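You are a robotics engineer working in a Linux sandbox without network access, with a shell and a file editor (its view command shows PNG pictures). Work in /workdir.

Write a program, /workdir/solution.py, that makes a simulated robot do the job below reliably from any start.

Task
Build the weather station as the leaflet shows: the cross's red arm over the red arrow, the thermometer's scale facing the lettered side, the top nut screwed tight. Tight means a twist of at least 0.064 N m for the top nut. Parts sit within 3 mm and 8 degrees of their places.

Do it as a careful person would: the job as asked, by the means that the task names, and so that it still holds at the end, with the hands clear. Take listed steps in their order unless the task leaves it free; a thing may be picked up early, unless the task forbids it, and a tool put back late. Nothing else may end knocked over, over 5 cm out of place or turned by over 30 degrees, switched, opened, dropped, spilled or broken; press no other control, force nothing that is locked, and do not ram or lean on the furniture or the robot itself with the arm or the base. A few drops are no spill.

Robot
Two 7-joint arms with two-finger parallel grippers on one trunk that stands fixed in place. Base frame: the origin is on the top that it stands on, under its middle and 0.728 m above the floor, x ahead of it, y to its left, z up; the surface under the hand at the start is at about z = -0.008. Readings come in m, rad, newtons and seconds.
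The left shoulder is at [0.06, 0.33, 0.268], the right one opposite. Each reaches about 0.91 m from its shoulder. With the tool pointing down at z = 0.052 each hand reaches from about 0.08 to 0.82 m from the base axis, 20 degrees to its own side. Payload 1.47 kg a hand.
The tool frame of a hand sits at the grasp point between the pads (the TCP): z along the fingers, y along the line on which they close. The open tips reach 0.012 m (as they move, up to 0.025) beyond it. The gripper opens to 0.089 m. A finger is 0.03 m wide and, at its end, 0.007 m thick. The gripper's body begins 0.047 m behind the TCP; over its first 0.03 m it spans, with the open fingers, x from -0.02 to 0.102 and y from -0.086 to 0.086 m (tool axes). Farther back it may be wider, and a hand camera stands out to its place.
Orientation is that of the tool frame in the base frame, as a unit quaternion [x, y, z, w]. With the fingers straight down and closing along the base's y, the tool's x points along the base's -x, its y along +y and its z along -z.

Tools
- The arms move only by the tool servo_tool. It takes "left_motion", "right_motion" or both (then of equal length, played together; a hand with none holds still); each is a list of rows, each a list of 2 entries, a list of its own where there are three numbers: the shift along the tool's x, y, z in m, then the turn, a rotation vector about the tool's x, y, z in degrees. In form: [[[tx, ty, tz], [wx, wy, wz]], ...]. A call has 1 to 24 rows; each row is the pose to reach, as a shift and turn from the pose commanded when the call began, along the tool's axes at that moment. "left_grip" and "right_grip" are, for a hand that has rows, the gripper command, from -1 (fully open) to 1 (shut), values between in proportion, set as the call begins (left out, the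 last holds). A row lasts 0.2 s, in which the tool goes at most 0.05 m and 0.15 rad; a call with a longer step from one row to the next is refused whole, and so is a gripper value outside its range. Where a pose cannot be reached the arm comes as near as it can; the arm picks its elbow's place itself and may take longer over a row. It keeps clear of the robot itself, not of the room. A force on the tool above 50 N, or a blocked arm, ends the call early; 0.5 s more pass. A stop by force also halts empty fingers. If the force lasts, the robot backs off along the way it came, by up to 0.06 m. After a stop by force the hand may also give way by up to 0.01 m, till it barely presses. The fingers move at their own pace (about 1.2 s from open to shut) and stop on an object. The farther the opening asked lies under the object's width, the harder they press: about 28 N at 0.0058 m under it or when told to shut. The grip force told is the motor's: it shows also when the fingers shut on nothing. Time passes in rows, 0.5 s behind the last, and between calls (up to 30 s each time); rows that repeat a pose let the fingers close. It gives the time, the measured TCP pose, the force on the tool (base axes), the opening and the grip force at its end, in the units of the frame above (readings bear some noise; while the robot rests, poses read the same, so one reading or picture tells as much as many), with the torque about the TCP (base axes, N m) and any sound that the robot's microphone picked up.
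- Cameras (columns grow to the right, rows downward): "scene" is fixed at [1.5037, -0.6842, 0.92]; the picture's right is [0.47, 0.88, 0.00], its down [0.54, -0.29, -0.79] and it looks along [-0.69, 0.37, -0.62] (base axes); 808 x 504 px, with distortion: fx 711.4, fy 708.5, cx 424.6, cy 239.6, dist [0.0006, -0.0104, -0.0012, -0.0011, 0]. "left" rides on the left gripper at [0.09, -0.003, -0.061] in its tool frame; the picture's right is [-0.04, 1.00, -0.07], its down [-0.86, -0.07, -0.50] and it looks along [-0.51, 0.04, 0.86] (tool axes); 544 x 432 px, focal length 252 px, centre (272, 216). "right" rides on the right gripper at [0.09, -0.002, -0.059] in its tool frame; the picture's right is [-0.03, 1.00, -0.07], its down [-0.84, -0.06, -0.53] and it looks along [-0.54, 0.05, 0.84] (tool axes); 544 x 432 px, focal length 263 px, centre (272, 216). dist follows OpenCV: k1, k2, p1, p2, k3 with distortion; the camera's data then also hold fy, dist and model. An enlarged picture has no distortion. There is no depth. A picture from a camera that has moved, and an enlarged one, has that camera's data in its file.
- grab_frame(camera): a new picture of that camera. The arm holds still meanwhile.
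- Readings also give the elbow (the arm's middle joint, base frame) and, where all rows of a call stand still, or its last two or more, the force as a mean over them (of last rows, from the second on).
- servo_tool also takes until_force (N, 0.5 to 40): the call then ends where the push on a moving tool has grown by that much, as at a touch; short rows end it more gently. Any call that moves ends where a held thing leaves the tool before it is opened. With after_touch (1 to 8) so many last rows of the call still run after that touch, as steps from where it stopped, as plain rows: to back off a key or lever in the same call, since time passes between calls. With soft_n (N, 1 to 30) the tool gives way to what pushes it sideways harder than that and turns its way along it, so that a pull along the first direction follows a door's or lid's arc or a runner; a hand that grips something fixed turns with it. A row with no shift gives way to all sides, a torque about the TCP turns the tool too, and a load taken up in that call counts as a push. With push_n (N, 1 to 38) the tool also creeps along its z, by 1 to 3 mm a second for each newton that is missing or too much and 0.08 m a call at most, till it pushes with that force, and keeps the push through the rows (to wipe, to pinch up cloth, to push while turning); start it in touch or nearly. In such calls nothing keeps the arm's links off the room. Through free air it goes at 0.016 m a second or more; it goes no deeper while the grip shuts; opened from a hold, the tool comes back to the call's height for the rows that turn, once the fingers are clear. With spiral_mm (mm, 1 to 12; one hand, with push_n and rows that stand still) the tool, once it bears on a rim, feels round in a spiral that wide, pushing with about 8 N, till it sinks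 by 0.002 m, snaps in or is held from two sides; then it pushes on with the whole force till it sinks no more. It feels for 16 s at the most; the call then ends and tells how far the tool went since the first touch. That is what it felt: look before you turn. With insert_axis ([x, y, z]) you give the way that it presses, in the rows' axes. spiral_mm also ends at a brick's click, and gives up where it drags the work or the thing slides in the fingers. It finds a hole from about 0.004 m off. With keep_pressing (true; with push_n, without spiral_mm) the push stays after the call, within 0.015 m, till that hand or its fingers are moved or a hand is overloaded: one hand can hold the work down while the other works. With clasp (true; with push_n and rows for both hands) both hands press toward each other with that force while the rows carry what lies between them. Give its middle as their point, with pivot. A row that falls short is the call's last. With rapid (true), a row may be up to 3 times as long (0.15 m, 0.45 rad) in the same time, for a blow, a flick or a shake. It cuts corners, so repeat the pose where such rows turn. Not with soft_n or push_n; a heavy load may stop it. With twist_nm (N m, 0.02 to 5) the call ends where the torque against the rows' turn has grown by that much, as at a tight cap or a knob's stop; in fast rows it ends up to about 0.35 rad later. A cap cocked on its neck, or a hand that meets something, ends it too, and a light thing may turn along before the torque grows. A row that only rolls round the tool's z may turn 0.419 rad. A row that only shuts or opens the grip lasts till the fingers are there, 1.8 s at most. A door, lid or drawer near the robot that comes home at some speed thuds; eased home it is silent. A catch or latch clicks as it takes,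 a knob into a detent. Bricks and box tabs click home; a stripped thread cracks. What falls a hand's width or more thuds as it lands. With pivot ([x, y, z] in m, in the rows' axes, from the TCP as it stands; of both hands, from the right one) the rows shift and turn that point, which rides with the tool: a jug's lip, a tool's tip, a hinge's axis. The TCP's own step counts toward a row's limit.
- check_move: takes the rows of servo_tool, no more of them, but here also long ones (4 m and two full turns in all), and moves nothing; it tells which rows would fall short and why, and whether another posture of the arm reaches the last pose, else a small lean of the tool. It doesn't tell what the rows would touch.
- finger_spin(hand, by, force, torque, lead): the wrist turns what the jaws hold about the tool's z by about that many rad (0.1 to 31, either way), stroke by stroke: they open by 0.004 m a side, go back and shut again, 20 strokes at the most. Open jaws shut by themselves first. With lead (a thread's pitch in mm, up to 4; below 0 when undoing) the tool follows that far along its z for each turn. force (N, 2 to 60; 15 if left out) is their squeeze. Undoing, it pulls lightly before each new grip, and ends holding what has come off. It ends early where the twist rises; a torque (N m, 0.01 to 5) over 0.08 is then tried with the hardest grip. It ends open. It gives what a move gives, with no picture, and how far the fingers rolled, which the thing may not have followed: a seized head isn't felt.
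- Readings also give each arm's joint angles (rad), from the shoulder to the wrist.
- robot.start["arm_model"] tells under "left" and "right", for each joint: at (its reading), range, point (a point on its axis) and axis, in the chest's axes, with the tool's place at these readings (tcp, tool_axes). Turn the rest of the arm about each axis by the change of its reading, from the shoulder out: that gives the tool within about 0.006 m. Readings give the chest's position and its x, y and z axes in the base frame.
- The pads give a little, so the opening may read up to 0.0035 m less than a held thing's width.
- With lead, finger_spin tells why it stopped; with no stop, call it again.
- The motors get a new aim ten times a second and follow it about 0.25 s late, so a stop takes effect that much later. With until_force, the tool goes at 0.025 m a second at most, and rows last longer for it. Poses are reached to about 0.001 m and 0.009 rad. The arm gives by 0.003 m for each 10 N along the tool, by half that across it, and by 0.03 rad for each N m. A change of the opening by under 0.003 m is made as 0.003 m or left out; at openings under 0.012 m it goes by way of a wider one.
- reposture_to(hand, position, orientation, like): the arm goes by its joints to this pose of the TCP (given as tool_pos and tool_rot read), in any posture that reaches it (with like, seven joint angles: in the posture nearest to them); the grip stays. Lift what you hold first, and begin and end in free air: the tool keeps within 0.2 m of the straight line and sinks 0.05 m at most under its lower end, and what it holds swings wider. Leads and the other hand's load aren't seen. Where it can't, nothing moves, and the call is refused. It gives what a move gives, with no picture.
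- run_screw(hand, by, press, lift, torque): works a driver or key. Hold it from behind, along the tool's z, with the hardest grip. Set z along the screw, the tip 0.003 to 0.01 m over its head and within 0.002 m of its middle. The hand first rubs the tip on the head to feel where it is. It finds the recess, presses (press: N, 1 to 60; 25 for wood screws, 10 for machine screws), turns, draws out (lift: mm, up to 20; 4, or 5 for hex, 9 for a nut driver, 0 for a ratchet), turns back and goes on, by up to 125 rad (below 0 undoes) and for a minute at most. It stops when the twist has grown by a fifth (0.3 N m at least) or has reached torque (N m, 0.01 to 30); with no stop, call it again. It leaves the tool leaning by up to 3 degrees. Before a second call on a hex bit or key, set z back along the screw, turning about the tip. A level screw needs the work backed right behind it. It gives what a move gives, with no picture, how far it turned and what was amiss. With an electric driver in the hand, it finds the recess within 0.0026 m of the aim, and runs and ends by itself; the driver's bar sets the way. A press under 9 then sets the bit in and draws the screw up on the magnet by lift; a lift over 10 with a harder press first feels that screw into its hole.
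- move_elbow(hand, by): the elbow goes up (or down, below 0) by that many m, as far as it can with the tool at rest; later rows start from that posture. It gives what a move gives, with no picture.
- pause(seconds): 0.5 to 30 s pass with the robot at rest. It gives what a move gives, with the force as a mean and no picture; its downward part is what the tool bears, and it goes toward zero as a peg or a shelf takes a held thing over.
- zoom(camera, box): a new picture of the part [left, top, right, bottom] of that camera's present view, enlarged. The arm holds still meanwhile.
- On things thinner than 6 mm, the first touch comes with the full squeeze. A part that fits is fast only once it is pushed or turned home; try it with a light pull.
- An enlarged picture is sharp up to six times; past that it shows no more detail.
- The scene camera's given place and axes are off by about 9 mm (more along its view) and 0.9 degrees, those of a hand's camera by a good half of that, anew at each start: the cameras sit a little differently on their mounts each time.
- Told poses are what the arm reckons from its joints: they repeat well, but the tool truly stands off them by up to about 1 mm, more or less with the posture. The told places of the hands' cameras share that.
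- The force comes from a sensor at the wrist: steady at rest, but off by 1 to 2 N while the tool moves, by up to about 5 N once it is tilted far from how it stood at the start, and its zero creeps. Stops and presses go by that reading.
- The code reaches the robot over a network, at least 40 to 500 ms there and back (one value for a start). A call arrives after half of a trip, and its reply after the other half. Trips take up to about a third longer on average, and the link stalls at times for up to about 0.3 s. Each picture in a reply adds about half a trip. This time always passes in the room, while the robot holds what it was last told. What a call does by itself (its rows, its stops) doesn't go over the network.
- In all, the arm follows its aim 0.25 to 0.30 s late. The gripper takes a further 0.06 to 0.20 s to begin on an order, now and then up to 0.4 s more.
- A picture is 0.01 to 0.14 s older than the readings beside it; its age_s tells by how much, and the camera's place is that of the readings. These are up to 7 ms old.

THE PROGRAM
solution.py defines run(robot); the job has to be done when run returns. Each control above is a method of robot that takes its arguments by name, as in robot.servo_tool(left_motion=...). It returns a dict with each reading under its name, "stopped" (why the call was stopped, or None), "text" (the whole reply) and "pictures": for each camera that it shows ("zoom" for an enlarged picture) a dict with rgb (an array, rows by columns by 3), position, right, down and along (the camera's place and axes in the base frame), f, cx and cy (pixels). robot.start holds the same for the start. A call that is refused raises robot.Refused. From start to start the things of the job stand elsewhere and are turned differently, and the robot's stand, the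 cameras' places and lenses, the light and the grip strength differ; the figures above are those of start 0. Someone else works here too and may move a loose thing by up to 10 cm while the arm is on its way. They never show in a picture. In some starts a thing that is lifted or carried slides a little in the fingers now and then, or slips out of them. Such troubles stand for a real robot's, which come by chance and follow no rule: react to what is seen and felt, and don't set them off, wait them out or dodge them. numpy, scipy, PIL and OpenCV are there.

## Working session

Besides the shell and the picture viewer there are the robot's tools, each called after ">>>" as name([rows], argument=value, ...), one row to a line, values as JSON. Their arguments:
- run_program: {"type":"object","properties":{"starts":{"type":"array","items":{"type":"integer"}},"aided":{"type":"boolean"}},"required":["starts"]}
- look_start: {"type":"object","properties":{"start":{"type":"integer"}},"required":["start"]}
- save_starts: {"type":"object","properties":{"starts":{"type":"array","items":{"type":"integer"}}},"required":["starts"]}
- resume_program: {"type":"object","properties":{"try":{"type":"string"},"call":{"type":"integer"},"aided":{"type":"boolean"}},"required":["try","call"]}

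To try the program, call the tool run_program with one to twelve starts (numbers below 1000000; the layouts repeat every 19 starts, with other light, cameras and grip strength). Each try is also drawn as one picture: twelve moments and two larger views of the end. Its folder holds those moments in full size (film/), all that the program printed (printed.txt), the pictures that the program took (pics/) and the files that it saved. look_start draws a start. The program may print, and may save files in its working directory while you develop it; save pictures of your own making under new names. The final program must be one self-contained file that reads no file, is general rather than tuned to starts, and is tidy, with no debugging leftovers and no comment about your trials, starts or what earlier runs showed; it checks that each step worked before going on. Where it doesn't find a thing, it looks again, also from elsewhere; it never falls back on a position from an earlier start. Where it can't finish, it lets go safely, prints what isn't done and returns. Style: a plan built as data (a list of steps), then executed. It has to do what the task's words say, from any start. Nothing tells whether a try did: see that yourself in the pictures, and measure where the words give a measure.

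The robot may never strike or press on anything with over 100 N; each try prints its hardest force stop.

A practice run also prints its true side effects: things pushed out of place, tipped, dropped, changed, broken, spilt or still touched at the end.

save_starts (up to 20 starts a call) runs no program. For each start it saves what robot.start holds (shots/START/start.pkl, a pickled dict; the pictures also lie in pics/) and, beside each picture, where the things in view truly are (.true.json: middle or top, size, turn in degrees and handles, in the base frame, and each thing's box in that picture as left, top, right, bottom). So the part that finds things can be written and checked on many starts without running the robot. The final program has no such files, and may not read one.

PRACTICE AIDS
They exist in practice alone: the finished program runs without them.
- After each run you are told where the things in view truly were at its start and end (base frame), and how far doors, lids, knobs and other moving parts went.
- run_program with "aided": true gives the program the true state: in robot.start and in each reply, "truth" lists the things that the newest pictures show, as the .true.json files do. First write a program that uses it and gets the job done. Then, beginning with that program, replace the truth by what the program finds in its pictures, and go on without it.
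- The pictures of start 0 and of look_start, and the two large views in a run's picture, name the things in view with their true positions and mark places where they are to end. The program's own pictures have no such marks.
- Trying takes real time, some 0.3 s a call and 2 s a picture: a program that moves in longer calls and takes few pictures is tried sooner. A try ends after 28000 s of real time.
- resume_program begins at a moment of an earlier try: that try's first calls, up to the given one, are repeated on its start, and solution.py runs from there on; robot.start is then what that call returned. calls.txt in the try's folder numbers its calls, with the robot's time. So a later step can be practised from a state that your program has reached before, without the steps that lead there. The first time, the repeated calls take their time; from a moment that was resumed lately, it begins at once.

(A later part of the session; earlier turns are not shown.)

```bash
cd /workdir && ls && wc -l src/*.py && cat dev/build.sh
```

```text
dev
pics
runs
shots
solution.py
src
start0
ws.py
   14 src/00_head.py
   72 src/10_geometry.py
  159 src/20_shapes.py
  260 src/30_vision.py
  214 src/40_arm.py
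   92 src/50_plan.py
  221 src/60_site.py
 1032 total
#!/bin/bash
cd /workdir && cat src/[0-9]*.py > ws.py
```

```bash
cd /workdir && cat src/00_head.py src/10_geometry.py src/20_shapes.py
```

```text
"""Builds the weather station of the leaflet with two arms, a scene camera and two hand cameras."""

import itertools
from dataclasses import dataclass, field, replace
from functools import cached_property, lru_cache

import cv2
import numpy as np
from numpy.linalg import inv, norm
from scipy.ndimage import gaussian_filter1d, maximum_filter
from scipy.spatial import ConvexHull
from scipy.spatial.distance import cdist
from scipy.spatial.transform import Rotation

# ---------------------------------------------------------------------------
# Frames. A pose is a 4 x 4 matrix; most helpers also take stacks of them.
# ---------------------------------------------------------------------------

MM = 0.001
X, Y, Z = np.eye(3)


def shift(offset):
    offset = np.asarray(offset, float)
    pose = np.tile(np.eye(4), offset.shape[:-1] + (1, 1))
    pose[..., :3, 3] = offset
    return pose


def twist(rotvec):
    rotvec = np.asarray(rotvec, float)
    pose = np.tile(np.eye(4), rotvec.shape[:-1] + (1, 1))
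    matrix = Rotation.from_rotvec(rotvec.reshape(-1, 3)).as_matrix()
    pose[..., :3, :3] = matrix.reshape(rotvec.shape[:-1] + (3, 3))
    return pose


def turn(axis, degrees):
    return twist(np.multiply.outer(np.radians(degrees), axis))


def nudge(vector):
    """The pose of a shift (first three numbers) and a rotation vector (last three)."""
    return shift(vector[:3]) @ twist(vector[3:6])


def origin(pose):
    return pose[..., :3, 3]


def apply(pose, points):
    return np.asarray(points) @ np.swapaxes(pose[..., :3, :3], -1, -2) + origin(pose)[..., None, :]


def apply_one(pose, point):
    return pose[..., :3, :3] @ np.asarray(point, float) + origin(pose)


def rotvec_of(pose):
    return Rotation.from_matrix(pose[..., :3, :3]).as_rotvec()


def heading(vector):
    return np.degrees(np.arctan2(vector[..., 1], vector[..., 0]))


def lean(pose):
    """Degrees between the pose's z and the vertical."""
    return np.degrees(np.arccos(np.clip(pose[..., 2, 2], -1, 1)))


def wrap(degrees, period=360):
    return (degrees + period / 2) % period - period / 2


def unit(vectors):
    return vectors / np.maximum(norm(vectors, axis=-1, keepdims=True), 1e-12)


def blend(first, second, share):
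    """The pose that lies this share of the way from the first to the second."""
    between = inv(first) @ second
    return first @ shift(np.multiply.outer(share, origin(between))) \
        @ twist(np.multiply.outer(share, rotvec_of(between)))


# ---------------------------------------------------------------------------
# Shapes: unions of convex solids, with the edges and colours that a camera sees.
# The builders take millimetres; a finished shape is in metres.
# ---------------------------------------------------------------------------

CURVE, CREASE, LINE = range(3)


def block(xs, ys, zs):
    return np.array(list(itertools.product(xs, ys, zs)), float)


def circle(radius, z, x=0, y=0, sides=32):
    angle = np.arange(sides) * 2 * np.pi / sides
    return np.column_stack([x + radius * np.cos(angle), y + radius * np.sin(angle), z + 0 * angle])


def lathe(*profile, x=0, y=0, sides=32):
    """A round solid from its (radius, z) pairs."""
    return np.vstack([circle(radius, z, x, y, sides) for radius, z in profile])


def fin(outline, thickness):
    """A flat solid from its (x, z) outline."""
    return np.array([(x, side * thickness / 2, z) for x, z in outline for side in (-1, 1)])


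def rectangle(xs, ys, z):
    return np.array([(xs[i], ys[j], z) for i, j in ((0, 0), (1, 0), (1, 1), (0, 1))], float)


class Shape:
    def __init__(self, solids=(), marks=(), rings=(), clear=False):
        """solids: (colour, corners). marks: (outline, normal, colour or None), flat on a face.
        rings: dark lines printed round z. A clear shape hides nothing behind it."""
        self.solids, self.marks, self.rings, self.clear = list(solids), list(marks), list(rings), clear
        self.corners = np.vstack([corners for _, corners in self.solids]) * MM
        self.middle = (self.corners.min(0) + self.corners.max(0)) / 2
        self.radius = norm(self.corners - self.middle, axis=1).max()
        hulls = [ConvexHull(corners * MM) for _, corners in self.solids]
        planes = [np.unique(hull.equations.round(6), axis=0) for hull in hulls]
        self.planes = np.vstack(planes)
        self.first_plane = np.cumsum([0] + [len(p) for p in planes[:-1]])
        self._sample_edges(hulls)
        self._sample_skin(hulls)

    def __add__(self, other):
        return Shape(self.solids + other.solids, self.marks + other.marks, self.rings + other.rings)

    def _sample_edges(self, hulls):
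        segments = []
        for hull in hulls:
            for face, others in enumerate(hull.neighbors):
                for corner, other in enumerate(others):
                    normals = hull.equations[[face, other], :3]
                    if other > face and normals[0] @ normals[1] < 0.9999:
                        ends = hull.points[np.delete(hull.simplices[face], corner)]
                        segments.append((*ends, *normals, CREASE if normals[0] @ normals[1] < 0.6 else CURVE))
        for line, normal, _ in self.marks:
            segments += [(a, b, normal, normal, CREASE) for a, b in zip(line * MM, np.roll(line, -1, 0) * MM)]
        for ring in self.rings:
            for a, b in zip(ring * MM, np.roll(ring, -1, 0) * MM):
                outward = unit((a + b) * (1, 1, 0))
                segments.append((a, b, outward, outward, LINE))
        rows = []
        for a, b, left, right, kind in segments:
            count = max(1, round(norm(b - a) / max(2 * MM, self.radius / 25)))
            rows += [(a + (b - a) * (i + 0.5) / count, unit(b - a), left, right, kind) for i in range(count)]
        self.edge, self.along, self.left, self.right, self.kind = map(np.array, zip(*rows))

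    def _sample_skin(self, hulls):
        faces = [(hull.points[corners], plane[:3], colour) for hull, (colour, _) in zip(hulls, self.solids)
                 for corners, plane in zip(hull.simplices, hull.equations)]
        faces += [(line[[0, i, i + 1]] * MM + normal * 1e-5, normal, colour)
                  for line, normal, colour in self.marks if colour for i in range(1, len(line) - 1)]
        triangles, normals, colours = map(np.array, zip(*faces))
        areas = norm(np.cross(triangles[:, 1] - triangles[:, 0], triangles[:, 2] - triangles[:, 0]), axis=1) / 2
        for colour in np.unique(colours):
            areas[colours == colour] *= max(1, 0.06 * areas.sum() / areas[colours == colour].sum())

        def scatter(count):
            chosen = np.searchsorted(np.cumsum(areas) / areas.sum(), (np.arange(count) + 0.5) / count)
            shares = np.random.default_rng(0).dirichlet((1, 1, 1), count)
            return np.einsum("nk,nkd->nd", shares, triangles[chosen]), normals[chosen], colours[chosen]

        self.skin, self.normal, self.colour = scatter(500)
        cloud = np.vstack([self.corners, self.edge, scatter(4000)[0]])
        self.cloud = cloud[np.unique(np.round(cloud / max(4 * MM, self.radius / 20)), axis=0, return_index=True)[1]]

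    def hides(self, pose, eye, points, swell=-0.3 * MM):
        """Which of the points lie inside or behind this shape, seen from the eye."""
        hidden = np.zeros(len(points), bool)
        back = inv(pose)
        eye, points = apply_one(back, eye), apply(back, points)
        near = norm(np.cross(unit(points - eye), self.middle - eye), axis=1) < self.radius + 2 * MM
        if near.any() and not self.clear:
            at_point = points[near] @ self.planes[:, :3].T + self.planes[:, 3] - swell
            at_eye = self.planes[:, :3] @ eye + self.planes[:, 3] - swell
            crossing = at_point / (at_point - at_eye + 1e-15)
            enter = np.where(at_point > 0, np.where(at_eye < 0, crossing, 2), 0)
            leave = np.where((at_point <= 0) & (at_eye > 0), crossing, 1)
            hidden[near] = (np.maximum.reduceat(enter, self.first_plane, 1)
                            < np.minimum.reduceat(leave, self.first_plane, 1)).any(1)
        return hidden


def bored(radius, height):
    """The two mouths of the bore that takes the mast's rod."""
    return [(circle(radius, height, sides=16), Z, None), (circle(radius, 0, sides=16), -Z, None)]


def cross_shape():
    arm = [block((13, 43), (-3, 3), (0, 5)), lathe((10, 0), (10, 5), x=51, sides=16)]
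    solids = [("white", block((-13, 13), (-13, 13), (0, 16)))]
    solids += [("red" if angle == 90 else "white", apply(turn(Z, angle), piece))
               for angle in (0, 90, 180, 270) for piece in arm]
    return Shape(solids, [(rectangle((-6.6, 6.6), (-6.6, 6.6), z), side, None) for z, side in ((16, Z), (0, -Z))])


def rotor_shape():
    dome = lathe(*[(14 * np.cos(a), 14 * np.sin(a)) for a in np.radians((0, 22, 45, 68, 88))], sides=16)
    arm = [block((11, 39), (-2, 2), (11, 17)), apply(shift((52, 2, 14)) @ turn(X, 90), dome)]
    solids = [lathe((12, 0), (12, 18))] + [apply(turn(Z, angle), piece) for angle in (0, 120, 240) for piece in arm]
    return Shape([("yellow", solid) for solid in solids], bored(4.5, 18))


def leaflet_shape():
    face = shift((0, -96, 3)) @ turn(X, 60)
    picture = apply(face, rectangle((47, 194), (24, 71), 0))
    return Shape([("", apply(face, block((-210, 210), (0, 303), (-3, 0))))], [(picture, face[:3, 2], "green")])


BASE = Shape([("green", block((-140, 140), (-45, 45), (-28, 0)))],
             [(circle(20.65, 0, x=-105), Z, None),
              (rectangle((-6.55, 6.55), (-6.55, 6.55), 0), Z, None),
              (rectangle((89.4, 120.6), (-4.55, 4.55), 0), Z, None),
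              (np.array([(-10, 20.3, 0), (10, 20.3, 0), (0, 42.3, 0)]), Z, "red")])
BOARD = Shape([("", block((-400, 400), (-180, 140), (-37, -28)))])
LEAFLET = leaflet_shape()
MAST = Shape([("", block((-6, 6), (-6, 6), (0, 76))), ("", lathe((12, 56), (12, 60))),
              ("", lathe((4, 76), (4, 149), (3.2, 150), sides=24))])
MAST_HOLDER = Shape([("amber", block((-25, 25), (-25, 25), (-4, 16)))])
CROSS = cross_shape()
SPACER = Shape([("black", lathe((9, 0), (9, 16)))], bored(4.5, 16))
VANE = Shape([("red", lathe((12, 0), (12, 16))),
              ("red", block((-47, 47), (-2.2, 2.2), (4, 10))),
              ("red", fin(((-66, 0), (-66, 26), (-42, 12), (-42, 2)), 3)),
              ("red", fin(((44, 0), (44, 14), (67, 7)), 3))], bored(4.5, 16))
ROTOR = rotor_shape()
NUT = Shape([("blue", lathe((12.8, 0), (12.8, 14.8), (11.7, 16)))],
            [(circle(11.7, 16), Z, None), (circle(4, 0, sides=16), -Z, None)])
TUBE = Shape([("", lathe((20, 0), (20, 75)))], [(circle(17, 75), Z, None)],
             [circle(20, z) for z in range(21, 67, 9)], clear=True)
FUNNEL = Shape([("blue", lathe((18, 9.5), (27.4, 21), (27.4, 31))), ("blue", lathe((16.4, 0), (16.4, 10)))],
               [(circle(25.4, 31), Z, None)])
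THERMOMETER = Shape([("orange", block((-15, 15), (-4, 4), (0, 90)))])
THERMOMETER_HOLDER = Shape([("amber", block((-28, 28), (-17, 17), (-4, 16)))])
```

```bash
cd /workdir && cat src/30_vision.py
```

```text
# ---------------------------------------------------------------------------
# Seeing: colours propose a place, a shape's outline locks on, its edges are fitted.
# A "body" is a (shape, pose) pair.
# ---------------------------------------------------------------------------

# Hue range in degrees and least saturation, with the work board taken as neutral grey.
HUES = {"red": (-18, 20, 0.45), "orange": (3, 29, 0.55), "amber": (19, 43, 0.5), "yellow": (30, 60, 0.52),
        "green": (75, 160, 0.2), "blue": (195, 245, 0.3)}
DIRECTIONS = 8


def ramp(values, low, high):
    return np.clip((values - low) / (high - low), 0, 1)


@dataclass
class Camera:
    name: str
    picture: dict
    correction: np.ndarray = field(default_factory=lambda: np.eye(4))
    grey: np.ndarray = None


@dataclass
class View:
    """A picture without distortion. `told` is the camera's pose as the robot gives it."""
    rgb: np.ndarray
    camera: Camera
    told: np.ndarray
    focal: np.ndarray
    centre: np.ndarray
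    grippers: list = field(default_factory=list)

    @classmethod
    def of(cls, picture, camera, grippers=()):
        told = shift(picture["position"])
        left, _, right = np.linalg.svd(np.column_stack([picture[axis] for axis in ("right", "down", "along")]))
        told[:3, :3] = left @ right
        return cls(picture["rgb"], camera, told, np.full(2, float(picture["f"])),
                   np.array([picture["cx"], picture["cy"]]) - 0.5, list(grippers))

    @property
    def eye(self):
        return self.told @ self.camera.correction

    @property
    def size(self):
        return np.array(self.rgb.shape[1::-1])

    def project(self, points):
        seen = (points - origin(self.eye)) @ self.eye[:3, :3]
        return self.centre + self.focal * seen[..., :2] / np.maximum(seen[..., 2:], 1e-3)

    def lands(self, pixel, height):
        """Where the ray through a pixel meets the level plane at this height."""
        ray = self.eye[:3, :3] @ np.append((pixel - self.centre) / self.focal, 1)
        return origin(self.eye) + ray * (height - origin(self.eye)[2]) / ray[2]

    def grain(self, point):
        """The metres that one pixel covers at a point."""
        return max((point - origin(self.eye)) @ self.eye[:3, 2], 0.02) / self.focal[0]

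    def holds(self, pixels, border=1):
        return ((pixels >= border) & (pixels <= self.size - 1 - border)).all(-1)

    def shows(self, points, bodies, border=1):
        seen = self.holds(self.project(points), border)
        for shape, pose in bodies:
            seen[seen] = ~shape.hides(pose, origin(self.eye), points[seen])
        for shape, pose in self.grippers:
            seen[seen] = ~shape.hides(pose, origin(self.eye), points[seen], 0.7 * MM)
        return seen

    def patch(self, points, border, grain):
        """The part round some points, no finer than the grain, with a border in metres."""
        pixels, own = self.project(points), self.grain(points.mean(0))
        low = np.clip(np.floor(pixels.min(0) - border / own), 0, self.size - 16).astype(int)
        high = np.clip(np.ceil(pixels.max(0) + border / own), low + 16, self.size).astype(int)
        size = np.maximum(np.round((high - low) * min(own / grain, 1)), 4).astype(int)
        rgb = cv2.resize(self.rgb[low[1]:high[1], low[0]:high[0]].astype(np.float32), tuple(size),
                         interpolation=cv2.INTER_AREA)
        scale = size / (high - low)
        return replace(self, rgb=rgb, focal=self.focal * scale, centre=(self.centre - low + 0.5) * scale - 0.5)

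    @cached_property
    def tone(self):
        return np.log(self.rgb.astype(np.float32) + 25)

    @cached_property
    def hsv(self):
        grey = self.camera.grey if self.camera.grey is not None else np.full(3, 100)
        return cv2.cvtColor((self.rgb / grey).astype(np.float32), cv2.COLOR_RGB2HSV)

    def likeness(self, colour):
        """For each pixel, from 0 to 1, how well it has the named colour."""
        if colour == "striped":
            tone = cv2.GaussianBlur(self.tone[..., 0], (0, 0), 0.7)
            return ramp(cv2.morphologyEx(tone, cv2.MORPH_BLACKHAT, np.ones((5, 5))), 0.04, 0.12)
        hue, saturation, value = np.moveaxis(self.hsv, -1, 0)
        if colour == "black":
            return ramp(value, 0.72, 0.5) * ramp(saturation * value, 0.25, 0.15)
        if colour == "white":
            return ramp(value, 0.8, 1.2) * ramp(saturation, 0.35, 0.2)
        low, high, vivid = HUES[colour]
        off = abs(wrap(hue - (low + high) / 2)) - (high - low) / 2
        return ramp(off, 4, -3) * ramp(saturation, vivid - 0.1, vivid + 0.08) * ramp(value, 0.15, 0.3)

    @cached_property
    def contours(self):
        """For each direction a map of the edges across it, then for each a map of the dark lines."""
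        tone = cv2.GaussianBlur(self.tone, (0, 0), 0.6)
        du, dv = (cv2.Sobel(tone, -1, i, 1 - i, scale=1 / 8) for i in (1, 0))
        duu, duv, dvv = (cv2.Sobel(tone[..., 0], -1, i, 2 - i, scale=1 / 4) for i in (2, 1, 0))
        angles = np.arange(DIRECTIONS) * np.pi / DIRECTIONS
        turns = np.column_stack([np.cos(angles), np.sin(angles)]).astype(np.float32)
        edges = np.array([norm(c * du + s * dv, axis=-1) for c, s in turns])
        lines = np.array([c * c * duu + 2 * c * s * duv + s * s * dvv for c, s in turns])
        maps = [ramp(layers - 1.5 * abs(np.roll(layers, DIRECTIONS // 2, 0)), 0.005, full)
                for layers, full in ((edges, 0.06), (lines, 0.04))]
        return np.array([cv2.GaussianBlur(0.7 * cv2.dilate(layer, np.ones((3, 3))) + 0.3 * layer, (0, 0), 0.6)
                         for layer in np.concatenate(maps)])


def outline(shape, pose, view, bodies):
    """The shape's visible edge points: their indices, their pixels and the edges' normals there."""
    sight = unit(apply_one(inv(pose), origin(view.eye)) - shape.edge)
    left, right = (shape.left * sight).sum(1), (shape.right * sight).sum(1)
    facing = np.where(shape.kind == CURVE, left * right < 0, np.maximum(left, right) > 0.1)
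    index = np.flatnonzero(facing & (abs((shape.along * sight).sum(1)) < 0.96))
    index = index[view.shows(apply(pose, shape.edge[index]), [(shape, pose), *bodies])]
    pixels = view.project(apply(pose, shape.edge[index]))
    along = unit(view.project(apply(pose, shape.edge[index] + shape.along[index] * 1e-4)) - pixels)
    return index, pixels, along[:, ::-1] * (1, -1)


def visible_skin(shape, pose, view, bodies):
    """The indices of the shape's visible surface points, and how squarely each is seen."""
    facing = (shape.normal * unit(apply_one(inv(pose), origin(view.eye)) - shape.skin)).sum(1)
    index = np.flatnonzero(facing > 0.15)
    index = index[view.shows(apply(pose, shape.skin[index]), [(shape, pose), *bodies])]
    return index, facing[index]


def lock_on(shape, guesses, view, bodies, span, grain):
    """Slides each guessed pose over the picture by up to the span. Gives (score, pose), best first."""
    patch = view.patch(apply(np.array(guesses), shape.corners).reshape(-1, 3), span + 6 * grain, grain)
    steps = round(span / patch.grain(apply_one(guesses[0], shape.middle)))
    colours = sorted(set(shape.colour) - {""})
    layers = np.concatenate([patch.contours] + [patch.likeness(colour)[None] for colour in colours])
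    windows = np.lib.stride_tricks.sliding_window_view(
        np.pad(layers, ((0, 0), (steps, steps), (steps, steps))), (2 * steps + 1,) * 2, (1, 2))

    def mean(layer, pixels, weights):
        u, v = np.round(pixels).astype(int).T
        return np.tensordot(weights / (weights.sum() + 3), windows[layer, v, u], 1)

    found = []
    for pose in guesses:
        index, pixels, normals = outline(shape, pose, patch, bodies)
        direction = np.round(np.arctan2(normals[:, 1], normals[:, 0]) * DIRECTIONS / np.pi).astype(int)
        score = mean(direction % DIRECTIONS + DIRECTIONS * (shape.kind[index] == LINE), pixels, np.ones(len(index)))
        if colours:
            index, facing = visible_skin(shape, pose, patch, bodies)
            pixels = patch.project(apply(pose, shape.skin[index]))
            shares = [mean(2 * DIRECTIONS + i, pixels[shape.colour[index] == colour], facing[shape.colour[index] == colour])
                      for i, colour in enumerate(colours) if (shape.colour[index] == colour).any()]
            score = np.sqrt(score * np.mean(shares or [0], axis=0))
        v, u = np.unravel_index(score.argmax(), score.shape)
        middle = apply_one(pose, shape.middle)
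        moved = patch.lands(patch.project(middle) + (u - steps, v - steps), middle[2])
        found.append((float(score.max()), shift(moved - middle) @ pose))
    return sorted(found, key=lambda item: -item[0])


def agreement(shape, pose, view, bodies):
    """From 0 to 1, how well the picture shows the shape at just this pose."""
    return lock_on(shape, [pose], view, bodies, 0, max(0.4 * MM, shape.radius / 150))[0][0]


def match_edges(shape, pose, view, bodies, reach):
    """Looks across each visible edge, up to the reach, for its counterpart in the picture."""
    patch = view.patch(apply(pose, shape.corners), 3 * reach, reach / 5)
    grain = patch.grain(apply_one(pose, shape.middle))
    index, pixels, normals = outline(shape, pose, patch, bodies)
    if len(index) < 6:
        return None
    steps = max(round(2 * reach / grain), 3)
    offsets = np.arange(-steps - 5, steps + 6) / 2
    across = pixels[:, None] + normals[:, None] * offsets[:, None]
    profile = 0
    for side in (-1, 0, 1):
        spots = (across + side * normals[:, None, ::-1] * (1, -1)).astype(np.float32)
        profile = profile + cv2.remap(patch.tone, spots, None, cv2.INTER_LINEAR, borderMode=cv2.BORDER_REPLICATE) / 3
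    edge = norm(gaussian_filter1d(profile, 1.6, axis=1, order=1), axis=2)
    line = 2 * gaussian_filter1d(profile[..., 0], 2.2, axis=1, order=2)
    response = np.where((shape.kind[index] == LINE)[:, None], line, edge)
    before, here, after = response[:, 4:-6], response[:, 5:-5], response[:, 6:-4]
    peaks = np.where((here > before) & (here >= after) & (here > 0), here, 0)
    best = (np.sqrt(peaks) * np.exp(-0.8 * (offsets[5:-5] / offsets[-6]) ** 2)).argmax(1)
    before, here, after, peak = (a[np.arange(len(index)), best] for a in (before, here, after, peaks))
    offset = offsets[5 + best] + np.clip(0.25 * (before - after) / np.minimum(before - 2 * here + after, -1e-9), -1, 1)
    weight = ramp(peak, 0.003, 0.02) * patch.holds(pixels, steps / 2 + 2)
    return patch, shape.edge[index], pixels + normals * offset[:, None], normals * grain, weight


def fit(shape, views, place, count, bodies, reaches, trust=15, poses=None):
    """Finds the numbers x, each of unit spread, for which place(x, view) lays the shape on its edges.
    A view weighs as much as `trust` edge points. The poses tell where each view shows the shape."""
    x = np.zeros(count)
    poses = poses or [place(x, view) for view in views]
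    for reach in reaches:
        matches = [(view, match) for view, pose in zip(views, poses)
                   if (match := match_edges(shape, pose, view, bodies, reach))]
        if not matches:
            break

        def misses(trial):
            return np.concatenate([((patch.project(apply(place(trial, view), points)) - pixels) * normals).sum(1)
                                   for view, (patch, points, pixels, normals, _) in matches])

        noise = np.concatenate([np.maximum(0.12 * MM, 0.5 * norm(match[3], axis=1)) for _, match in matches])
        weights = np.concatenate([match[4] * min(1, trust / len(match[4])) for _, match in matches]) / noise ** 2
        miss = misses(x)
        slopes = np.column_stack([(misses(x + 1e-3 * step) - miss) / 1e-3 for step in np.eye(count)])
        step = np.zeros(count)
        for scale in (3, 0.6, 0.4, 0.25, 0.15, 0.15):
            robust = weights / (1 + ((miss + slopes @ step) / np.maximum(scale * reach, noise)) ** 2)
            step = -np.linalg.solve(slopes.T * robust @ slopes + np.eye(count), slopes.T * robust @ miss + x)
        x = x + step
        poses = [place(x, view) for view in views]
    return x


def refine(shape, guess, views, bodies, spread, reaches, axes=None):
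    """Fits a pose near the guess. The spread allows three shifts (m) and three turns (degrees)
    along and about the given axes, else those of the base frame through the shape's middle."""
    axes = shift(apply_one(guess, shape.middle)) if axes is None else axes
    spread = np.append(spread[:3], np.radians(spread[3:]))
    within = inv(axes) @ guess

    def place(x, _=None):
        return axes @ nudge(x * spread) @ within

    return place(fit(shape, views, place, 6, bodies, reaches))


def blobs(view, colour, radius, height, centre, extent):
    """Points at this height, within the extent of the centre, that show a spot of the colour; best first."""
    pitch = max(2 * MM, radius / 6)
    line = np.arange(-extent, extent, pitch)
    grid = np.dstack([*np.meshgrid(line + centre[0], line + centre[1]), np.full((len(line),) * 2, height)])
    grain = view.grain(np.append(centre[:2], height))
    patch = view.patch(grid[::4, ::4].reshape(-1, 3), 0.02, 0.6 * MM if colour == "striped" else max(grain, MM))
    likeness = cv2.blur(patch.likeness(colour), (3, 3))
    plan = cv2.remap(likeness, patch.project(grid).astype(np.float32), None, cv2.INTER_LINEAR)
    spots = cv2.GaussianBlur(plan, (0, 0), 0.6 * radius / pitch) - 0.6 * cv2.GaussianBlur(plan, (0, 0), 2 * radius / pitch)
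    peaks = (spots == maximum_filter(spots, round(2 * radius / pitch))) & (spots > 0.03)
    return grid[peaks][np.argsort(-spots[peaks])]
```

```bash
cd /workdir && cat src/40_arm.py src/50_plan.py
```

```text
# ---------------------------------------------------------------------------
# The arms: gripper geometry, kinematics and moves.
# ---------------------------------------------------------------------------

FULL_OPENING = 0.0888
AMPLE = 0.04
DOWNWARD = turn(X, 180)


class Trouble(Exception):
    """Something did not work out; the step can be tried again."""


def tip_reach(opening):
    """How far the finger tips stand beyond the TCP."""
    return np.sqrt(0.055 ** 2 - (opening / 2 - 0.009) ** 2) - 0.030


def gripper_boxes(opening):
    """The gripper's half with y >= 0, as boxes of (x, y, z) ranges in the tool frame."""
    half, tip = opening / 2 / MM, tip_reach(opening) / MM
    return MM * np.array([
        [(-16, 16), (half, half + 7), (tip - 42, tip)],
        [(-8, 8), (half + 7, half + 12), (tip - 42, tip - 8)],
        [(-15, 15), (half, half + 20), (tip - 55, tip - 42)],
        [(-15, 15), (min(half, 20), min(half + 48, 86)), (-80, tip - 55)],
        [(-20, 28), (0, 50), (-80, -47)],
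        [(-37, 37), (0, 50), (-160, -80)],
        [(-56, -30), (0, 16), (-120, -80)],
        [(28, 110), (0, 14), (-100, -63)]])


@lru_cache(maxsize=None)
def gripper_shape(opening):
    """The gripper as far as it can stand in a camera's way."""
    return Shape([("", block(*box / MM) * (1, side, 1)) for box in gripper_boxes(opening)[:6] for side in (-1, 1)])


def box_gaps(tools, boxes, balls):
    """For each tool pose, the least distance from its boxes, mirrored in y, to the balls (x, y, z, radius)."""
    low, high = boxes[..., 0].min(0) - AMPLE, boxes[..., 1].max(0) + AMPLE
    middles, halves = boxes.mean(2), np.ptp(boxes, axis=2) / 2
    bounds = apply(tools, block((low[0], high[0]), (-high[1], high[1]), (low[2], high[2]))).reshape(-1, 3)
    balls = balls[((balls[:, :3] + balls[:, 3:] > bounds.min(0)) & (balls[:, :3] - balls[:, 3:] < bounds.max(0))).all(1)]
    centres, radii = balls[:, :3].T.copy(), balls[:, 3]
    gaps = np.full(len(tools), AMPLE)
    for i, tool in enumerate(tools):
        points = tool[:3, :3].T @ (centres - origin(tool)[:, None])
        points[1] = abs(points[1])
        near = ((points + radii > low[:, None]) & (points - radii < high[:, None])).all(0)
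        if near.any():
            outside = abs(points[:, None, near] - middles.T[..., None]) - halves.T[..., None]
            distance = np.sqrt((np.maximum(outside, 0) ** 2).sum(0)) + np.minimum(outside.max(0), 0)
            gaps[i] = min(AMPLE, (distance.min(0) - radii[near]).min())
    return gaps


def as_balls(points, radius=0.0):
    return np.column_stack([points, np.full(len(points), radius)])


class Link:
    """The robot's controls, with its newest readings."""

    def __init__(self, robot):
        self.robot, self.readings = robot, dict(robot.start)

    def call(self, control, **arguments):
        try:
            reply = getattr(self.robot, control)(**arguments)
        except self.robot.Refused as refusal:
            raise Trouble(f"{control} was refused: {refusal}") from refusal
        self.readings.update(reply)
        return reply


class Arm:
    def __init__(self, link, side):
        self.link, self.side = link, side
        start = link.readings
        model, chest = start["arm_model"][side], shift(start["chest position"])
        chest[:3, :3] = np.transpose(start["chest axes"])
        self.at, self.limits = np.array(model["at"]), np.array(model["range"])
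        self.pivots, self.axes = apply(chest, model["point"]), unit(np.array(model["axis"]) @ chest[:3, :3].T)
        self.model_tool = chest @ shift(model["tcp"])
        self.model_tool[:3, :3] = chest[:3, :3] @ np.transpose(model["tool_axes"])
        self.shoulder = self.pivots[0]
        self.roll_sense = -np.sign(self.axes[6] @ self.model_tool[:3, 2])
        self.rest = self.from_polar((25 * np.sign(self.shoulder[1]), 0.28, 0.42, 0, 0, 0))
        self.column = np.array([(*self.shoulder[:2], z, radius) for z, radius in (
            (0, 0.068), (0.05, 0.052), (0.09, 0.052), (0.13, 0.052), (0.17, 0.056), (0.22, 0.07), (0.268, 0.085))])
        self.at_rest = np.vstack([self.column, self.link_balls(self.postures(self.rest[None])[0])[0]])
        self.camera = Camera(side, start["pictures"][side])
        self.mount = inv(self.tool) @ View.of(self.camera.picture, self.camera).told
        self.calibrated = False
        self.load, self.held = None, None

    @property
    def tool(self):
        pose = shift(self.link.readings[f"{self.side}_tool_pos"])
        pose[:3, :3] = Rotation.from_quat(self.link.readings[f"{self.side}_tool_rot"]).as_matrix()
        return pose

    @property
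    def opening(self):
        return self.link.readings[f"{self.side}_grip_width"]

    @property
    def joints(self):
        return np.array(self.link.readings[f"{self.side}_joint angles"])

    def chain(self, joints):
        """For a stack of joint angles: the tool poses, and each joint's pivot and axis."""
        pose = np.eye(4)
        pivots, axes = [], []
        for pivot, axis, angle in zip(self.pivots, self.axes, (joints - self.at).T):
            pose = pose @ shift(pivot) @ twist(np.multiply.outer(angle, axis)) @ shift(-pivot)
            pivots.append(apply_one(pose, pivot))
            axes.append(pose[:, :3, :3] @ axis)
        return pose @ self.model_tool, np.stack(pivots, 1), np.stack(axes, 1)

    def postures(self, tools):
        """Elbow-up joint angles for a stack of tool poses, and their ease:
        how far they are from stretch and joint limits, where 0 is at a limit and 1 is fit for work."""
        polar = self.to_polar(tools)
        joints = np.tile([0, 0.2, 0, 1.6, 0, 1.2, 0], (len(tools), 1))
        joints[:, 0] = np.radians(polar[:, 0]) * np.sign(self.axes[0, 2])
        joints[:, 6] = np.radians(polar[:, 3]) * self.roll_sense
        free = [0, 1, 3, 4, 5, 6]
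        for _ in range(12):
            reached, pivots, axes = self.chain(joints)
            error = np.hstack([origin(tools) - origin(reached), 0.3 * rotvec_of(tools @ inv(reached))])
            slopes = np.concatenate([np.cross(axes, origin(reached)[:, None] - pivots), 0.3 * axes], 2)[:, free]
            step = np.linalg.solve(slopes @ slopes.transpose(0, 2, 1) + 1e-4 * np.eye(6), slopes @ error[..., None])[..., 0]
            joints[:, free] += step / np.maximum(1, abs(step).max(1, keepdims=True) / 0.5)
        ease = np.min([(0.645 - norm(pivots[:, 5] - self.shoulder, axis=1)) / 0.012,
                       np.minimum(joints - self.limits[:, 0], self.limits[:, 1] - joints).min(1) / 0.25,
                       (1.6 - abs(joints[:, 4])) / 0.3, (joints[:, 5] + 0.25) / 0.25], axis=0)
        return joints, np.where(norm(error, axis=1) < 0.002, ease, -1)

    def link_balls(self, joints):
        """Balls (x, y, z, radius) that fill the upper arm, the forearm and the wrist."""
        tools, pivots, axes = self.chain(joints)
        forearm = unit(pivots[:, 5] - pivots[:, 3])
        knots = [pivots[:, 1], pivots[:, 2], pivots[:, 3], pivots[:, 3] + 0.14 * forearm, pivots[:, 5],
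                 apply_one(tools, (0, 0, -0.247)), apply_one(tools, (0, 0, -0.16))]
        balls = [np.column_stack([a + share * (b - a), np.full(len(a), radius)])
                 for a, b, count, radius in zip(knots, knots[1:], (5, 1, 3, 4, 2, 3), (0.055, 0.06, 0.06, 0.05, 0.05, 0.042))
                 for share in np.arange(1, count + 1) / count]
        return np.stack(balls, 1)

    def to_polar(self, tools):
        """Tool poses as bearing and distance from the shoulder, height, roll and two leans (degrees, m)."""
        offset = origin(tools) - self.shoulder
        bearing = heading(offset)
        local = turn(Z, -bearing) @ tools
        axis = np.cross(-Z, local[..., :3, 2])
        tilt = unit(axis) * np.arccos(np.clip(-local[..., 2:3, 2], -1, 1))
        roll = heading((twist(-tilt) @ local)[..., :3, 0])
        return np.stack([bearing, norm(offset[..., :2], axis=-1), origin(tools)[..., 2], roll,
                         *np.moveaxis(np.degrees(tilt[..., :2]), -1, 0)], -1)

    def from_polar(self, polar):
        bearing, distance, height, roll, *tilt = np.moveaxis(np.asarray(polar, float), -1, 0)
        level = 0 * height
        return (shift(self.shoulder * (1, 1, 0)) @ turn(Z, bearing) @ shift(np.stack([distance, level, height], -1))
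                @ twist(np.radians(np.stack([*tilt, level], -1))) @ turn(Z, roll) @ DOWNWARD)

    def swing(self, goal, height, distance):
        """Poses round the shoulder from the tool's own to the goal, crossing at this height and distance."""
        start, end = self.to_polar(self.tool), self.to_polar(goal)
        start[3] += 360 * np.round((np.degrees(self.joints[6]) * self.roll_sense - start[3]) / 360)
        corners = np.array([start, start, end, end])
        corners[1:3, 1] = np.minimum(corners[1:3, 1], distance)
        corners[1:3, 2] = np.maximum(corners[1:3, 2], height)
        dense = self.from_polar(np.concatenate([np.linspace(a, b, 200) for a, b in zip(corners, corners[1:])]))
        steps = inv(dense[:-1]) @ dense[1:]
        rows = np.cumsum(np.maximum(norm(origin(steps), axis=1) / 0.03, norm(rotvec_of(steps), axis=1) / 0.11))
        return dense[1 + np.searchsorted(rows, np.linspace(0, rows[-1], int(rows[-1]) + 2)[1:] - 1e-9)]

    def servo(self, poses, opening=None, **options):
        """Takes the tool through the poses, one for each row. Gives the reason for a stop, or None."""
        steps = inv(self.tool) @ np.asarray(poses)
        rows = [[origin(step).tolist(), np.degrees(rotvec_of(step)).tolist()] for step in steps]
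        options[f"{self.side}_motion"] = rows
        if opening is not None:
            options[f"{self.side}_grip"] = float(np.clip(1 - 2 * opening / FULL_OPENING, -1, 1))
        return self.link.call("servo_tool", **options)["stopped"]

    def follow(self, poses):
        """Moves through free air, and comes to rest at the last pose."""
        for part in np.array_split(poses, -(-len(poses) // 20)):
            stopped = self.servo([*part, part[-1], part[-1]])
            if stopped or norm(origin(self.tool) - origin(part[-1])) > 8 * MM:
                raise Trouble(f"the {self.side} arm did not get through: {stopped}")

    def line(self, goal, stride):
        """Poses from the tool's own straight to the goal, a stride apart at most."""
        between = inv(self.tool) @ goal
        count = int(max(norm(origin(between)) / stride, norm(rotvec_of(between)) / 0.1)) + 1
        return blend(self.tool, goal, np.arange(1, count + 1) / count)

    def glide(self, goal, stride=0.02):
        self.follow(self.line(goal, stride))

    def feel(self, goal, force):
        """Goes straight for the goal until something pushes back. Tells whether it was stopped."""
        poses = self.line(goal, 5 * MM)
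        return any(self.servo(part, until_force=force) for part in np.array_split(poses, -(-len(poses) // 24)))

    def set_opening(self, opening):
        self.servo([self.tool], opening)


# ---------------------------------------------------------------------------
# The kit and the plan. Lengths are in millimetres and angles in degrees here.
# ---------------------------------------------------------------------------

ANY_WAY = tuple(range(0, 360, 15))
SQUARE = (0, 90, 180, 270)


@dataclass(frozen=True, eq=False)
class Kind:
    shape: Shape
    spot: tuple = None          # colour, point and radius of the patch that gives it away in a picture
    period: int = 360           # the turn after which it looks the same; 0 if it is round
    rests: tuple = (0,)         # the turns about its x in which it can lie
    width: float = 0            # between the pads
    pinch: float = 0            # the height on its axis at which the pads take it
    depth: float = 0            # how far the finger tips reach past that
    squeeze: float = 8          # how far under the width the jaws are told to go
    headings: tuple = ANY_WAY   # the directions that the tool's x may have on it
    offsets: tuple = (0, -8, 8)  # where its axis may lie along the pads
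    holder: Shape = None        # the block that it comes in

    @cached_property
    def packed(self):
        return self.shape + self.holder if self.holder else self.shape

    @cached_property
    def grasps(self):
        """Tool poses in the thing's frame, and what each costs for being leant or off centre; cheapest first."""
        direction, tilt, offset = np.array(list(itertools.product(self.headings, range(-60, 61, 10), self.offsets))).T
        back = self.depth * MM - tip_reach(self.width * MM)
        tools = (shift(Z * self.pinch * MM) @ turn(Z, direction) @ turn(Y, tilt) @ DOWNWARD
                 @ shift(np.outer(offset * MM, X) + back * Z))
        costs = 0.15 * abs(tilt) + 0.2 * abs(offset)
        fits = box_gaps(tools, gripper_boxes((self.width + 4) * MM), as_balls(self.shape.cloud)) > MM
        order = np.argsort(costs[fits], kind="stable")
        return tools[fits][order], costs[fits][order]


@dataclass(frozen=True)
class Step:
    part: str
    onto: str                   # the thing that takes the part; the figures are in its frame
    seat: tuple                 # where the part's foot ends
    entry: float                # the height at which its foot first meets that thing
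    turns: tuple = ANY_WAY      # how the part may be turned against the base
    slides: bool = False        # it may be let go short of its seat, and slides home
    screwed: bool = False


FIXTURES = {
    "base": Kind(BASE, ("green", (0, 0, 0), 50)),
    "board": Kind(BOARD),
    "leaflet": Kind(LEAFLET, ("green", (120, -72, 44), 35)),
}

SPACERS = Kind(SPACER, ("black", (0, 0, 8), 9), 0, (0, 90), width=18, pinch=12, depth=5)

# Large things come first, so that they are known when small ones of their colour are sought.
PARTS = {
    "thermometer": Kind(THERMOMETER, ("amber", (0, 0, 10), 22), 180, width=8, pinch=79, depth=11,
                        headings=(0, 180), holder=THERMOMETER_HOLDER),
    "mast": Kind(MAST, ("amber", (0, 0, 10), 25), 90, width=8, pinch=130, depth=25, holder=MAST_HOLDER),
    "funnel": Kind(FUNNEL, ("blue", (0, 0, 22), 25), 0, (0, 60, 180), width=54.8, pinch=26, depth=7, squeeze=6),
    "rotor": Kind(ROTOR, ("yellow", (0, 0, 12), 12), 120, width=24, pinch=12, depth=6,
                  headings=tuple(range(0, 360, 60)), offsets=(-12, -9, -6, 6, 9, 12)),
    "vane": Kind(VANE, ("red", (0, 0, 10), 12), width=24, pinch=11, depth=5, headings=(-15, 0, 15, 165, 180, 195)),
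    "cross": Kind(CROSS, ("red", (0, 48, 4), 9), width=26, pinch=13, depth=4, headings=SQUARE, offsets=(0, -6, 6)),
    "tube": Kind(TUBE, ("striped", (0, 0, 42), 20), 0, (0, 90), width=40, pinch=63, depth=13, squeeze=6),
    "nut": Kind(NUT, ("blue", (0, 0, 10), 13), 0, width=25.5, pinch=10, depth=5),
    "lower spacer": SPACERS,
    "upper spacer": SPACERS,
}

# The base's y points along the red arrow. So does the cross's red arm, and the thermometer's scale is on its -y.
PLAN = [
    Step("mast", "base", (0, 0, -18), 0, SQUARE),
    Step("cross", "mast", (0, 0, 60), 150, (0,), slides=True),
    Step("lower spacer", "mast", (0, 0, 76), 150, slides=True),
    Step("vane", "mast", (0, 0, 92), 150, slides=True),
    Step("upper spacer", "mast", (0, 0, 108), 150, slides=True),
    Step("rotor", "mast", (0, 0, 124), 150, slides=True),
    Step("nut", "mast", (0, 0, 142), 150, screwed=True),
    Step("tube", "base", (-105, 0, -18), 0),
    Step("funnel", "tube", (0, 0, 65), 75),
    Step("thermometer", "base", (105, 0, -18), 0, (0,)),
]

NUT_TORQUE = 0.1    # N m
THREAD_PITCH = 1.25
```

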